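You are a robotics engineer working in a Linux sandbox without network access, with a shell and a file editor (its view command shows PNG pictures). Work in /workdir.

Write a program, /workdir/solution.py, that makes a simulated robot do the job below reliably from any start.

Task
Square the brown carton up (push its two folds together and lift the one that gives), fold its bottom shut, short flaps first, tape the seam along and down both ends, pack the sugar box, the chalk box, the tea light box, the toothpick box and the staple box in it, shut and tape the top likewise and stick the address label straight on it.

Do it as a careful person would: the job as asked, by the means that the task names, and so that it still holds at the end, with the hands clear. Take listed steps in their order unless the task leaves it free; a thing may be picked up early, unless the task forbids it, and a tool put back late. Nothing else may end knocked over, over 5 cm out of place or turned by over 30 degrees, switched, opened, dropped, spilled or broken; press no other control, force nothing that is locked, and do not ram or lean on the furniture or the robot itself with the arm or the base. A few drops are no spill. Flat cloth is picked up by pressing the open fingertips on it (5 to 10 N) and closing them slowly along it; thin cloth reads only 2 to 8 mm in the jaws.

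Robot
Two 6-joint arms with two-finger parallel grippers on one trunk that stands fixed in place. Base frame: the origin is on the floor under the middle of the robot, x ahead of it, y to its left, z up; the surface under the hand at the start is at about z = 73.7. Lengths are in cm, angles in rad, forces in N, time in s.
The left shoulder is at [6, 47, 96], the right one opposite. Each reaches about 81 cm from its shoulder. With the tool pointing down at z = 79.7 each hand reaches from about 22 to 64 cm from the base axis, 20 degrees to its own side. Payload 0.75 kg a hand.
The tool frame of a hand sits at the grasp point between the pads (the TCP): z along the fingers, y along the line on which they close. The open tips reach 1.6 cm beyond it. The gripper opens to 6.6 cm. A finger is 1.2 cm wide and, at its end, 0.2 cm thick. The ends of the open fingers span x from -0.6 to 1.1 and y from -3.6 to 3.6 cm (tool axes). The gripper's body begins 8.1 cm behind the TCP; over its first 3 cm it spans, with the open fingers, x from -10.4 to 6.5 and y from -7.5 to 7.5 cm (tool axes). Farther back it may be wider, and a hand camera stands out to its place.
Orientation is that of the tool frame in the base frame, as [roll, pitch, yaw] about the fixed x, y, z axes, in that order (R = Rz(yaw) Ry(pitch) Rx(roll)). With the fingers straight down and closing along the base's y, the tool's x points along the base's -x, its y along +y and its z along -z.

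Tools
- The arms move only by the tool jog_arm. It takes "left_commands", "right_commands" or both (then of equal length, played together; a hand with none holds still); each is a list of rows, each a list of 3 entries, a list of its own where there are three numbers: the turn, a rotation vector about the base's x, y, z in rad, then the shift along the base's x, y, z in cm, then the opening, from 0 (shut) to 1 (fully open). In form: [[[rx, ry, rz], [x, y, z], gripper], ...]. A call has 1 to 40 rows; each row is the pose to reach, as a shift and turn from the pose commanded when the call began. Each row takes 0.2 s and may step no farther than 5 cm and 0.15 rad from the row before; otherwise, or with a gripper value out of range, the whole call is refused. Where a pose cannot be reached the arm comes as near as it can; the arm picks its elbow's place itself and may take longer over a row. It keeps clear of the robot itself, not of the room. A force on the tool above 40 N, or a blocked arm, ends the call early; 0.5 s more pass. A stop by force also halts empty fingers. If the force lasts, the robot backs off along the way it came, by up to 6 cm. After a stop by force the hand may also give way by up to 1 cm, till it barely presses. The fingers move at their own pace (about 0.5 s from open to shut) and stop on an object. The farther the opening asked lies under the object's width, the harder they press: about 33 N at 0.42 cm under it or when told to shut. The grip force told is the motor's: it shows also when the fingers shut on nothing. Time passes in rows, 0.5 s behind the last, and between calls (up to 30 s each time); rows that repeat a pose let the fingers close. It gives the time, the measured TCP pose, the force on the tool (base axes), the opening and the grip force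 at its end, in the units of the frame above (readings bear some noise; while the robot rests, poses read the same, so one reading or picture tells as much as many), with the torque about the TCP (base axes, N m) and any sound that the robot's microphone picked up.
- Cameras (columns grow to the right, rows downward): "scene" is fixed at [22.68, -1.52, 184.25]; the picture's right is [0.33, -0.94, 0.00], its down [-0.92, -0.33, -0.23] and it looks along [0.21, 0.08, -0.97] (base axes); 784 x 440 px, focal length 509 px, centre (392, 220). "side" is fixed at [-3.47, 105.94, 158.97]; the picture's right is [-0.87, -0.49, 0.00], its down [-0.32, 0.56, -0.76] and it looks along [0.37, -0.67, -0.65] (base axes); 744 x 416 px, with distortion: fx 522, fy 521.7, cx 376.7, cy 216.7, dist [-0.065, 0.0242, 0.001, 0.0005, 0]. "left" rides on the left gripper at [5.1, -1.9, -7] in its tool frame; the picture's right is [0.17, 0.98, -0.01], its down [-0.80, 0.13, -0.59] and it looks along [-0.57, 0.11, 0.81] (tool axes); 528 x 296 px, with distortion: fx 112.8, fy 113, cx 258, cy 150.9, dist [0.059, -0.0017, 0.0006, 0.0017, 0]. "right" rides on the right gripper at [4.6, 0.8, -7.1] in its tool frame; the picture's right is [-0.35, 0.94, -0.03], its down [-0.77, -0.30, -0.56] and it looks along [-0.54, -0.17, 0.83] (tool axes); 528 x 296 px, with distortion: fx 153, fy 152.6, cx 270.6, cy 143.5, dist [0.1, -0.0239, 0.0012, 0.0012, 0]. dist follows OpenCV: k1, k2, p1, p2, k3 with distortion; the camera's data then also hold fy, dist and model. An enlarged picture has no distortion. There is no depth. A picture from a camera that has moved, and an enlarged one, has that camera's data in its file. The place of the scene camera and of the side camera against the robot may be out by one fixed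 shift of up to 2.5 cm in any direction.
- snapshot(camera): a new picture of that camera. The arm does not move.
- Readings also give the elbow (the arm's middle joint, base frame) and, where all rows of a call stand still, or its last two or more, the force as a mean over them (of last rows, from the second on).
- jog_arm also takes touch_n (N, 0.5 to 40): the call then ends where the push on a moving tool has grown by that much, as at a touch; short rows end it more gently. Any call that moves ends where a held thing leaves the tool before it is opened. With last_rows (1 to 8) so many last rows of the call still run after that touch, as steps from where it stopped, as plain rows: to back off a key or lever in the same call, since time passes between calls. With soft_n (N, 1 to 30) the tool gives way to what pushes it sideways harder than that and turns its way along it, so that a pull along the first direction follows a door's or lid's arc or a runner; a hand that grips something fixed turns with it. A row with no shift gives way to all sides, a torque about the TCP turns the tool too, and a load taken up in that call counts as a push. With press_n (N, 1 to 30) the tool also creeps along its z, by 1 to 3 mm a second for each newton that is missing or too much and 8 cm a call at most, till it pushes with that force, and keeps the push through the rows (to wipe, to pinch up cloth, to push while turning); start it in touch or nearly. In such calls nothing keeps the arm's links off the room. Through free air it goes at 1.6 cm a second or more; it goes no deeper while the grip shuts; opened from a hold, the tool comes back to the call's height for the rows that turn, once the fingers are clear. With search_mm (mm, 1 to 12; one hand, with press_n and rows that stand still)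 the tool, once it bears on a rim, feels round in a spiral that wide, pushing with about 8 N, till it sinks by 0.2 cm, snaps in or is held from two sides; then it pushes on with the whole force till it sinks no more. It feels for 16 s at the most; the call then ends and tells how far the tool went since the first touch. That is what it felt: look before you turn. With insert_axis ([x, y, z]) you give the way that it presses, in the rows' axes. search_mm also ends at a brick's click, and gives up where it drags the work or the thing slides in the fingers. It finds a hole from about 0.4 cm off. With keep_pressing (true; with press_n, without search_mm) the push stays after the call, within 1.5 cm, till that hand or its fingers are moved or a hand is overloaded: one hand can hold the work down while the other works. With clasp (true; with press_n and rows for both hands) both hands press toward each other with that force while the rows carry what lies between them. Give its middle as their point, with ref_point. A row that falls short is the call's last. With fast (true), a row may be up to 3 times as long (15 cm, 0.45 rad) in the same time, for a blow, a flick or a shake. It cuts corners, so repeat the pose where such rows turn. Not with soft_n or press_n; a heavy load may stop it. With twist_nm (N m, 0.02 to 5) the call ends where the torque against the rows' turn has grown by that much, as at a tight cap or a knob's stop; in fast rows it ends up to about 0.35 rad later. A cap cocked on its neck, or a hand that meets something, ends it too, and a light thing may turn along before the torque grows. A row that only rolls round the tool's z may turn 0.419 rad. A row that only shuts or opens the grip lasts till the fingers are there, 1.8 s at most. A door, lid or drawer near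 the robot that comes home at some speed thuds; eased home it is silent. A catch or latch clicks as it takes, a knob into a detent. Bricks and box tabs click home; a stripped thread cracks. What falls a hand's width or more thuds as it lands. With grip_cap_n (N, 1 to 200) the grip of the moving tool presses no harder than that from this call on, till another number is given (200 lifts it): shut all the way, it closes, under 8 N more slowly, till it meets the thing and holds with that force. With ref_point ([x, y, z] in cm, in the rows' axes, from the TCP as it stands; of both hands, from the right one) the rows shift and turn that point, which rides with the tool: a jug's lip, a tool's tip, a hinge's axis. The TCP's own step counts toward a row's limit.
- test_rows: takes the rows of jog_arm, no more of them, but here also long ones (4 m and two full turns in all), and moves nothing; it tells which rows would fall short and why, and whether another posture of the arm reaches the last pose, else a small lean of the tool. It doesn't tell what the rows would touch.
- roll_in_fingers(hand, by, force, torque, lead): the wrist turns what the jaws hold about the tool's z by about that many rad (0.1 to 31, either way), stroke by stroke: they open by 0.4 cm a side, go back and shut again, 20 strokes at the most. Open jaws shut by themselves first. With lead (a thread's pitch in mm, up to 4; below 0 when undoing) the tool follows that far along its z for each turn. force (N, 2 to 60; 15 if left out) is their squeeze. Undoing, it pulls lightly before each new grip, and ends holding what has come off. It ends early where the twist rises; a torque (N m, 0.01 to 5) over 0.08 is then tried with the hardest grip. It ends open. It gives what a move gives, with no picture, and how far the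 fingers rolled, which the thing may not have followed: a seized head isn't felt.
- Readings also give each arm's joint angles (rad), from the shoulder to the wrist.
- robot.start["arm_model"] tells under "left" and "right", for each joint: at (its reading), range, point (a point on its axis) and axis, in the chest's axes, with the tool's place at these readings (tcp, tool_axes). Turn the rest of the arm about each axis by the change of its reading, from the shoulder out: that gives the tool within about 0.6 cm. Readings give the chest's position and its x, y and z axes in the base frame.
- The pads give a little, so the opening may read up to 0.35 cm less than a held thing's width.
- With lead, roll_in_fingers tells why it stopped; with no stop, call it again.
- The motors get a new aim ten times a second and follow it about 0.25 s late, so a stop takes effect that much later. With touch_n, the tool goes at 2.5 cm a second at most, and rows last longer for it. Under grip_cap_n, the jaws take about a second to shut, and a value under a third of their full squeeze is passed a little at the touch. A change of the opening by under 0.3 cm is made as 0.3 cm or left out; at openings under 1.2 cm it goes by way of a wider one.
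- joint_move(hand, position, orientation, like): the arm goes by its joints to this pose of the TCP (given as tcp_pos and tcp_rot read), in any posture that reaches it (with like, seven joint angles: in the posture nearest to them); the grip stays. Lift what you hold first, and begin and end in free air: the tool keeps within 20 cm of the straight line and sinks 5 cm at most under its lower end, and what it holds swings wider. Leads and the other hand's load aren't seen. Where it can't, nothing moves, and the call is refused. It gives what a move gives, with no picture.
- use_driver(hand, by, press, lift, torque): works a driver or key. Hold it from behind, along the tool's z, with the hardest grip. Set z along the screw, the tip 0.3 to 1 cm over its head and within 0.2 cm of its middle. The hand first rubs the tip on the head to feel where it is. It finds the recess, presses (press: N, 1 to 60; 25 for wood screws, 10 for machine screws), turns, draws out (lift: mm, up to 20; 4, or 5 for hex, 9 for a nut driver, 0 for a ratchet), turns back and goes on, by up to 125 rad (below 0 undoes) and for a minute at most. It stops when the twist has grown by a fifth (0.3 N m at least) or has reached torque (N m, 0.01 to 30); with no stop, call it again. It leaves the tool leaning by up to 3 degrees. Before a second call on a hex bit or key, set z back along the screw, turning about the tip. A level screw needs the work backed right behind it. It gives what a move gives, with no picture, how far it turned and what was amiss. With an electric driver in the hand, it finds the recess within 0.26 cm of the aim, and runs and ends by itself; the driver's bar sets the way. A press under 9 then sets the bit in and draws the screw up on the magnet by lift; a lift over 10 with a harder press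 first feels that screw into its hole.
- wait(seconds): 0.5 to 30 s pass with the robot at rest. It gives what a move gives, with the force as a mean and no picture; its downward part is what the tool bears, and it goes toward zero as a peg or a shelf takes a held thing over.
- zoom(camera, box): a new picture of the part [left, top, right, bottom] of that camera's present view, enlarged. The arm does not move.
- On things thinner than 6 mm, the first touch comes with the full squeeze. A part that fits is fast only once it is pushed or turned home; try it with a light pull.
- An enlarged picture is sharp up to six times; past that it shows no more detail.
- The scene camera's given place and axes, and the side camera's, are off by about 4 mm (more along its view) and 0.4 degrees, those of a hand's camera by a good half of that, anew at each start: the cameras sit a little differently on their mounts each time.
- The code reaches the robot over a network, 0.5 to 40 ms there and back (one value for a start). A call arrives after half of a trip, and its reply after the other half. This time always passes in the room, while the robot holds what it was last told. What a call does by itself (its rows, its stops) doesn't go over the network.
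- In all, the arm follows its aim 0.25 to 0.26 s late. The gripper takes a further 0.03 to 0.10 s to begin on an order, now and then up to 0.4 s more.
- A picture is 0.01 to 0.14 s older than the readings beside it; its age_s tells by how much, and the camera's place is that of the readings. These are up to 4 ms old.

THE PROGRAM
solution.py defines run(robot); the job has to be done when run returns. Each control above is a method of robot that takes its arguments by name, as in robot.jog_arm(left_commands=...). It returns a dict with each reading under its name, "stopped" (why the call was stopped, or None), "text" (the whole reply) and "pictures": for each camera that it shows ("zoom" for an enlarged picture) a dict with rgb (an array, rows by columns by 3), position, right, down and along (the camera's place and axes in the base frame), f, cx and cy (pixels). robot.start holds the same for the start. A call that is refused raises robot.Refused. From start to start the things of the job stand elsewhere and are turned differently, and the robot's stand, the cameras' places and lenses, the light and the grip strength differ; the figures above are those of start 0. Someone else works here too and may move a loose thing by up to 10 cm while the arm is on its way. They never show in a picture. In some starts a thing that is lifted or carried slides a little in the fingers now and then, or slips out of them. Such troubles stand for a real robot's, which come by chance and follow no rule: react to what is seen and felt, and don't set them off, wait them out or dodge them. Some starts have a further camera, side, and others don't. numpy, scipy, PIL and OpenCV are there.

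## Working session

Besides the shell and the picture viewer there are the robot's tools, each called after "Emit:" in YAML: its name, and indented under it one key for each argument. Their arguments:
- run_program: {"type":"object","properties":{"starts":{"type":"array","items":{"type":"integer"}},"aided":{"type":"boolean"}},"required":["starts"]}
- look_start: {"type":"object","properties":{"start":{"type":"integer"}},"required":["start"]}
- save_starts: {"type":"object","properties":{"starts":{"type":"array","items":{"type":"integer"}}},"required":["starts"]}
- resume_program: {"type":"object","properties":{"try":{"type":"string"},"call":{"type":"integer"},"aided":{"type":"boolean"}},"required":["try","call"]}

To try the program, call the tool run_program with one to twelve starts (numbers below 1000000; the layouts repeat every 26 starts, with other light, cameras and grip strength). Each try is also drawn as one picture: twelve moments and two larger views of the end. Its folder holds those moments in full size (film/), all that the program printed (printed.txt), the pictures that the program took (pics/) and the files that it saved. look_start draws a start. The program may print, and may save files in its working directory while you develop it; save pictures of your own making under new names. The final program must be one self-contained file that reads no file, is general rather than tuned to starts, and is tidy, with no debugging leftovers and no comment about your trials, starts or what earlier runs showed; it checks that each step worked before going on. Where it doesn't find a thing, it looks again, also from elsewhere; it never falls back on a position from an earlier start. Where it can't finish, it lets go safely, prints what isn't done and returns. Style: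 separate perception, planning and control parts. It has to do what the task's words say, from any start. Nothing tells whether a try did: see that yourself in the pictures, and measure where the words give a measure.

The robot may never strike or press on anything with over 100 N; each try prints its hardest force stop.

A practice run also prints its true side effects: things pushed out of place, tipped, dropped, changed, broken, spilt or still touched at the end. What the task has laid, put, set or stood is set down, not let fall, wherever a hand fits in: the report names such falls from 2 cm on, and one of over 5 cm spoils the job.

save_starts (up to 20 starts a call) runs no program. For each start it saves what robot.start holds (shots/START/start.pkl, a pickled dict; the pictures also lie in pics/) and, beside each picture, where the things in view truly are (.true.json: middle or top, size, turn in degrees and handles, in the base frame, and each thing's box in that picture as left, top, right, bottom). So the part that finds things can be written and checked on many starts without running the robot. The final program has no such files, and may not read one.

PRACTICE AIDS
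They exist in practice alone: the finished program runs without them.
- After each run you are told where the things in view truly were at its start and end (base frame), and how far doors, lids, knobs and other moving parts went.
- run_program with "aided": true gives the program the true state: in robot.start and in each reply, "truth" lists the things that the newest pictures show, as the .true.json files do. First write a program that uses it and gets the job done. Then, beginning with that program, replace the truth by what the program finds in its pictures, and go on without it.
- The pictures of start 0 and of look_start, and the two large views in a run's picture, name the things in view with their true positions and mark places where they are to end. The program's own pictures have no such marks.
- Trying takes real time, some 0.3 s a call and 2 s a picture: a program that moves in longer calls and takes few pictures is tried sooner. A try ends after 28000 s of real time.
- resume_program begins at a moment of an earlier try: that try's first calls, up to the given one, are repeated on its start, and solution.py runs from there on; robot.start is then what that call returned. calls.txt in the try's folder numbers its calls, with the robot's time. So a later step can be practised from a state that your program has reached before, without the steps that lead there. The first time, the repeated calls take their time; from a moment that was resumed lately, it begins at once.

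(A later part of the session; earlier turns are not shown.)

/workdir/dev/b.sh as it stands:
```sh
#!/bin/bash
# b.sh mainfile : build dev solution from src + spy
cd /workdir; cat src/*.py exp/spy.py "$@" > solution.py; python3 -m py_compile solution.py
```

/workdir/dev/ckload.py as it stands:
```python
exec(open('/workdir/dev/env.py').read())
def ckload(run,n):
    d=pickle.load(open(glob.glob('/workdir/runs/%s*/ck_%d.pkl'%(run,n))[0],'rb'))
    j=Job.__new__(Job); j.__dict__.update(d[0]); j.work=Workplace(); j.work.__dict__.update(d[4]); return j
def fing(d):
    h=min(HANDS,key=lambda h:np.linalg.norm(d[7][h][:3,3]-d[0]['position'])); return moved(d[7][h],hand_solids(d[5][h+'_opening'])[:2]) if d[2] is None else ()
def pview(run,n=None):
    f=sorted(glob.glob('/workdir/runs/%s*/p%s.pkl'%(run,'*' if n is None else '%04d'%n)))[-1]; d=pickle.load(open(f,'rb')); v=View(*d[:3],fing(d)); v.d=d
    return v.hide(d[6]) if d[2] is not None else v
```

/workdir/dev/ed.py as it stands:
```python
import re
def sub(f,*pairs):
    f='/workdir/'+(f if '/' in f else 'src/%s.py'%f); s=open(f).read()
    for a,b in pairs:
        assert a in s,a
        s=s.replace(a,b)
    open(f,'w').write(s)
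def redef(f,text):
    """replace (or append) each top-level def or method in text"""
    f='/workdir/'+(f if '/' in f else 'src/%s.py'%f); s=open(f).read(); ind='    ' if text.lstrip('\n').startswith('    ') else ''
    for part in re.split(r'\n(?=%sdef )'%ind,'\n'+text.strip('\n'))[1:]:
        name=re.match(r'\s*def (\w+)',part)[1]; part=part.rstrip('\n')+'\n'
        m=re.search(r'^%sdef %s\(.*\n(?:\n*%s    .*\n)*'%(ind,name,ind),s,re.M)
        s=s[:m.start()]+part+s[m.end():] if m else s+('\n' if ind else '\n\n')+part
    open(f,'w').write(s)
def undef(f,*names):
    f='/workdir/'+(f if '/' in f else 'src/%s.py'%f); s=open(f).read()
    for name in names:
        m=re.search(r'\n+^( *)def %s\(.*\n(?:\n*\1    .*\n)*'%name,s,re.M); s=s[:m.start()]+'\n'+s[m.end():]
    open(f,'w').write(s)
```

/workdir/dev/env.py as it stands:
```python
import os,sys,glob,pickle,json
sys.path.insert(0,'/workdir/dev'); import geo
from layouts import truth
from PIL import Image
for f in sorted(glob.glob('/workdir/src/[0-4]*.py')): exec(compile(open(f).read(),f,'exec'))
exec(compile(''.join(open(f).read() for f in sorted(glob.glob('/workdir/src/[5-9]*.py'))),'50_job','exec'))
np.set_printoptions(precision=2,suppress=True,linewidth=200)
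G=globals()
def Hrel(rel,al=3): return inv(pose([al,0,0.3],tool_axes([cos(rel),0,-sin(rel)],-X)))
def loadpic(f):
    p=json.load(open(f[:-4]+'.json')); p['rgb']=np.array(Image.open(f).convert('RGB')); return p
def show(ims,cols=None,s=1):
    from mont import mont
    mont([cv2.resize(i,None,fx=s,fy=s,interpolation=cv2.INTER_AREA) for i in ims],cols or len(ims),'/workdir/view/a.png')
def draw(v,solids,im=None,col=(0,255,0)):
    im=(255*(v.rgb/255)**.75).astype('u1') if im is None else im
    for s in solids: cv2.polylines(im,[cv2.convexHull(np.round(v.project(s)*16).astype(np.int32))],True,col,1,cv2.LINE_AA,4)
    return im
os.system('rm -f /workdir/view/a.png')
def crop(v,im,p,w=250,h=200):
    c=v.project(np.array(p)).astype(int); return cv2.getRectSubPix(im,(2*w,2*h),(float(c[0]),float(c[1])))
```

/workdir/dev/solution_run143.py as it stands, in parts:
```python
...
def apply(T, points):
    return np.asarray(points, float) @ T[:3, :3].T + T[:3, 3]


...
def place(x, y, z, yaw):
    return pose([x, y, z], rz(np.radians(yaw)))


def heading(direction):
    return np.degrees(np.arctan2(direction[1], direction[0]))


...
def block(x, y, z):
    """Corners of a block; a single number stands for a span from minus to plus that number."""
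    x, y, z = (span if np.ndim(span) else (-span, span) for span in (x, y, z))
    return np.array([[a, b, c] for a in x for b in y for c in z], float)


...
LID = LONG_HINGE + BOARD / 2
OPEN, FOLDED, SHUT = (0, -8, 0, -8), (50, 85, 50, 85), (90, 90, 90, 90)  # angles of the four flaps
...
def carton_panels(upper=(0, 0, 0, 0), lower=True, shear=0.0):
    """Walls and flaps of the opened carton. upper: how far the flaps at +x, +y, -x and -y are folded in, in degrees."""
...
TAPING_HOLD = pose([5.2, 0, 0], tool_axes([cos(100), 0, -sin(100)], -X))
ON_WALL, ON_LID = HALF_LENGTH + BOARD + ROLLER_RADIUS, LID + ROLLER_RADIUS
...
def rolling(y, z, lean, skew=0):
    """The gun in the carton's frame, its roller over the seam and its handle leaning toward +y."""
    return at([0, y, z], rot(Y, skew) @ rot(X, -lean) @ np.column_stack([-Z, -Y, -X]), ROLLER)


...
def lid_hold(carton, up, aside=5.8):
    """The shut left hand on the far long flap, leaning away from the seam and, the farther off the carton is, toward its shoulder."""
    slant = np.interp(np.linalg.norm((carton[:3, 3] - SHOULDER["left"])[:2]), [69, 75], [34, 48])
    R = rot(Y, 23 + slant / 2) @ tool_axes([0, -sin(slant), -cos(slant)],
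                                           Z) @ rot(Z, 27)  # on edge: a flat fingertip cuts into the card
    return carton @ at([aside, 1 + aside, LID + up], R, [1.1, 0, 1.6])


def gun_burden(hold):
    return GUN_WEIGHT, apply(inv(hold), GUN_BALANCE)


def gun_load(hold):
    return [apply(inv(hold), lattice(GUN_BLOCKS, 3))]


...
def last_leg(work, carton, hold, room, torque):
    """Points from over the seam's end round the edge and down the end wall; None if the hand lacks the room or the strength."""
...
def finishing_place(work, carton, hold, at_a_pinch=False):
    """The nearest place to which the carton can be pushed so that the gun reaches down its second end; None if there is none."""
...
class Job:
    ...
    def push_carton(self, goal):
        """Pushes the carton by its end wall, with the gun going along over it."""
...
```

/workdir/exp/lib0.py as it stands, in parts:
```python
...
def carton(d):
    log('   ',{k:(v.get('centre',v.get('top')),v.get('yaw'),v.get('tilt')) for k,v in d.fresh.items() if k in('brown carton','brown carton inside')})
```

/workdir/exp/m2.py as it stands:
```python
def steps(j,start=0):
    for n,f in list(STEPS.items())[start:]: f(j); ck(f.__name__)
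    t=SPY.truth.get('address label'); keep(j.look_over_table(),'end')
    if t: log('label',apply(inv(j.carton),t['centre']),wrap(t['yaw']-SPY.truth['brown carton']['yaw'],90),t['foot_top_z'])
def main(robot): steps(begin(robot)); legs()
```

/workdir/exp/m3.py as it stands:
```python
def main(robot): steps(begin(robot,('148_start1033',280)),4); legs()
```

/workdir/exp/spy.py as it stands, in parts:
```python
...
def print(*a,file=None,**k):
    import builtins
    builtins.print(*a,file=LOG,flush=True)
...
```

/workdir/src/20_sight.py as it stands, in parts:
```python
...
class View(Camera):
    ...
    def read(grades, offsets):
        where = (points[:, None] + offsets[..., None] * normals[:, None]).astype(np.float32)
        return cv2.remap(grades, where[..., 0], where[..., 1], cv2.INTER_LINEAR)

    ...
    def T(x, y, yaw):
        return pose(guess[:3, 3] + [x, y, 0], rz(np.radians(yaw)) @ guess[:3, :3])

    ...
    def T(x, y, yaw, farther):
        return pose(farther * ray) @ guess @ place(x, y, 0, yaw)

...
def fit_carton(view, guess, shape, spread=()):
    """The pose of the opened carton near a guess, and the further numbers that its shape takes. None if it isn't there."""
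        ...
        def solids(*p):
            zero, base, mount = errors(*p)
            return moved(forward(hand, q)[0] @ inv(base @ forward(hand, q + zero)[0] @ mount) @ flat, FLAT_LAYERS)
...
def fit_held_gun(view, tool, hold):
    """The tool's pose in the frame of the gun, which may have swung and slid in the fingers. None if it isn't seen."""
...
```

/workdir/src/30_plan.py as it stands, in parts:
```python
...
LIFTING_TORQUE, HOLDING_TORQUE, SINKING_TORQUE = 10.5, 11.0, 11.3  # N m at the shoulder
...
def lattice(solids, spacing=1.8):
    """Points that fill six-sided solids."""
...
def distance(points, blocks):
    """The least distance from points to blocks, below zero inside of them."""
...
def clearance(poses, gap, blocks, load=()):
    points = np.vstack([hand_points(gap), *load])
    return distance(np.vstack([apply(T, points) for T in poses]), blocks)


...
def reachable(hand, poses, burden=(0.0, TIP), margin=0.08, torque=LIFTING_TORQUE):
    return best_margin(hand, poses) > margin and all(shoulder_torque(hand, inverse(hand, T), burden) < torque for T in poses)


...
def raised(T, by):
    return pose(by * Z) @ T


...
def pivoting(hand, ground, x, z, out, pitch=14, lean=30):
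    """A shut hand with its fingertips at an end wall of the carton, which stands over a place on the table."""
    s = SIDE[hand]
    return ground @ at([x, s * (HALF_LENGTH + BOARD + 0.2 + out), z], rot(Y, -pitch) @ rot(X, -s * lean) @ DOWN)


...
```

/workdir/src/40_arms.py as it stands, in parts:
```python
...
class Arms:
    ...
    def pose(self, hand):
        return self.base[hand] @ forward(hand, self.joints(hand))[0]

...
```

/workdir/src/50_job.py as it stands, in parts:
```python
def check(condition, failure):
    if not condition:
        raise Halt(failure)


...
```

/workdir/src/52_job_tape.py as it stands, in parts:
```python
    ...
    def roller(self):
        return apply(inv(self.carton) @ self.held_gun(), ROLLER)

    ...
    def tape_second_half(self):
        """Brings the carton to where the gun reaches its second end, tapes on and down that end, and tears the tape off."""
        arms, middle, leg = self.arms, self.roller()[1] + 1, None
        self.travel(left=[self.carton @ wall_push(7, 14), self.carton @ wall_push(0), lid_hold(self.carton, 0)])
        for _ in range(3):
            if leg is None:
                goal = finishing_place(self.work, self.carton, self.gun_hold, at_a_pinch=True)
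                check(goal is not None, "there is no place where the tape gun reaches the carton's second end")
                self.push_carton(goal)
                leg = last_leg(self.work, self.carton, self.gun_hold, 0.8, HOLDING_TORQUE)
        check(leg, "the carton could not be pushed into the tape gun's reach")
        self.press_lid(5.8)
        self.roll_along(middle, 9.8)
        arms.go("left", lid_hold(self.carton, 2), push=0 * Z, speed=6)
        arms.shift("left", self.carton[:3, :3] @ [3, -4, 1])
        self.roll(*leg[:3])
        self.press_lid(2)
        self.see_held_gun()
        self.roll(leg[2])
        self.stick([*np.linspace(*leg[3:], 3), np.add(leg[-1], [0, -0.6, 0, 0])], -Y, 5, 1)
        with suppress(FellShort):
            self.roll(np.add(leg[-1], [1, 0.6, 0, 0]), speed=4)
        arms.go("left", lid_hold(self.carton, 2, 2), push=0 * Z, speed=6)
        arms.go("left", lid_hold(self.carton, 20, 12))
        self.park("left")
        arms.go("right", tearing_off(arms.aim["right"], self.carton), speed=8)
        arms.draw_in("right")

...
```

```bash
cd /workdir && ls runs/148_start1038/ | grep -E "^(p|v)0(59|60)" | tr '\n' ' '; cat > /tmp/a.py <<'E'
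exec(open('/workdir/dev/ckload.py').read())
j=ckload('148_start1038',530); w=j.work; z=j.carton[2,3]
K0=place(42.4,5.2,z,36)@pose(-7.7*X); K1=place(51.8,-8,z,39)@pose(-7.7*X)
ns=sorted(int(f[-12:-8]) for f in glob.glob('runs/148_start1038/v0[56]*_gun.png')); hold=TAPING_HOLD; seat=hold
for n in [n for n in ns if n<600]:
    v=pview('148_start1038',n); hold=fit_held_gun(v,v.d[7]['right'],seat); print(n,hold[:3,3],TAPING_HOLD[:3,3],np.degrees(np.arctan2(-hold[2,2],hold[0,2])).round(),np.degrees(np.arctan2(-TAPING_HOLD[2,2],TAPING_HOLD[0,2])).round())
v=pview('148_start1038',606); K=fit_carton(v,K1,lambda s,*m:carton_panels(np.add(SHUT,m),False,s),[4]+[25]*4)[0]
pp=lambda T: None if T is None else (T[:2,3].round(1),round(heading(T[:3,0])))
g=finishing_place(w,K0,hold,True); print(pp(K0),pp(g),pp(K1),pp(K),pp(w.label),w.table)
for T in(g,K):
  for skew,lean in product((4,16),(96,86)):
    leg=[(11, ON_LID + 1.2, 14, 0), (13.6, 7.2, 60, skew), (ON_WALL + 1, 5, lean, skew), (ON_WALL, 5, lean, skew),(ON_WALL, 1.8, lean, skew)]
    path = [T @ rolling(*point) @ hold for point in [(-1, ON_LID, 10, 0), *leg]]
    print(skew,lean,'%.1f'%clearance([raised(path[-1], -0.6)], 2.0, w.solids("carton", "gun"), gun_load(hold)),[int(reachable("right", path, gun_burden(hold), torque=t)) for t in(10.2,10.8,HOLDING_TORQUE,20)])
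body, others = lattice([block(8, 11, LID)], 3), w.solids("carton", "table", "gun")
for far in(-2,0,2,4,6):
    goal=K@pose(-far*Y); print(far,'%.1f %.1f'%(distance(apply(goal, body), others),clearance([lid_hold(goal, 0)], 0.0, others)),reachable("left", [lid_hold(goal, 3), lid_hold(goal, -2, 2)]),reachable("right", [pivoting("right", goal, 0, 2.5, 4, 50, 12)], margin=0.1),last_leg(w,goal,hold,.8,HOLDING_TORQUE) is not None)
E
python3 /tmp/a.py; grep -n "HOLDING_TORQUE =\|HOLDING_TORQUE," src/0*.py src/30*.py; sed -n '/^def reachable/,/^$/p;/^def lid_hold/,/^$/p;/^def gun_load/,/^$/p' src/*.py
```

```text
p0606.pkl v0606_carton.png 581 [ 4.28  0.   -0.11] [5.2 0.  0. ] 100.0 100.0
589 [ 4.43  0.   -0.18] [5.2 0.  0. ] 100.0 100.0
(array([36.2,  0.7]), 36) (array([ 45.6, -12.3]), 36) (array([ 45.8, -12.8]), 39) (array([ 46.3, -12.4]), 39) (array([ 36. , -49.7]), -37) 72.96128210484945
4 96 -5.1 [0, 1, 1, 1]
4 86 -1.5 [0, 1, 1, 1]
16 96 -2.8 [0, 1, 1, 1]
16 86 1.1 [0, 1, 1, 1]
4 96 -5.2 [0, 1, 1, 1]
4 86 -1.5 [0, 1, 1, 1]
16 96 -2.8 [0, 1, 1, 1]
16 86 0.9 [0, 1, 1, 1]
-2 3.2 15.7 True True False
0 1.7 14.7 True True True
2 0.2 13.6 True True True
4 -0.7 12.5 True True True
6 -1.5 11.1 False True True
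src/30_plan.py:9:LIFTING_TORQUE, HOLDING_TORQUE, SINKING_TORQUE = 10.5, 11.0, 11.3  # N m at the shoulder
def reachable(hand, poses, burden=(0.0, TIP), margin=0.08, torque=LIFTING_TORQUE):
    return best_margin(hand, poses) > margin and all(shoulder_torque(hand, inverse(hand, T), burden) < torque for T in poses)

def lid_hold(carton, up, aside=5.8):
    """The shut left hand on the far long flap, leaning away from the seam and, the farther off the carton is, toward its shoulder."""
    slant = np.interp(np.linalg.norm((carton[:3, 3] - SHOULDER["left"])[:2]), [69, 75], [34, 48])
    R = rot(Y, 23 + slant / 2) @ tool_axes([0, -sin(slant), -cos(slant)],
                                           Z) @ rot(Z, 27)  # on edge: a flat fingertip cuts into the card
    return carton @ at([aside, 1 + aside, LID + up], R, [1.1, 0, 1.6])

def gun_load(hold):
    return [apply(inv(hold), lattice(GUN_BLOCKS, 3))]
```

```bash
cd /workdir && python3 - <<'E'
exec(open('/workdir/dev/ed.py').read())
sub('52_job_tape',('''        arms, middle, leg = self.arms, self.roller()[1] + 1, None
''','''        arms, middle = self.arms, self.roller()[1] + 1
'''),('''            if leg is None:
                goal = finishing_place(self.work, self.carton, self.gun_hold, at_a_pinch=True)
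                check(goal is not None, "there is no place where the tape gun reaches the carton's second end")
                self.push_carton(goal)
                leg = last_leg(self.work, self.carton, self.gun_hold, 0.8, HOLDING_TORQUE)
''','''            goal = finishing_place(self.work, self.carton, self.gun_hold, at_a_pinch=True)
            if goal is not None:
                self.push_carton(goal)
            leg = last_leg(self.work, self.carton, self.gun_hold, 0.2 if goal is None else 0.8, HOLDING_TORQUE)
            if leg or goal is None:
                break
'''))
E
dev/b.sh exp/m2.py exp/m3.py; python3 dev/dry2.py 'whole(j)' 24 | tail -3; dev/b.sh exp/m2.py
```

```text
P46,-8,45 P49,-10,48 S41,6,53 h11 24 455 calls 1219s pack_box/l/tq=10.9
```

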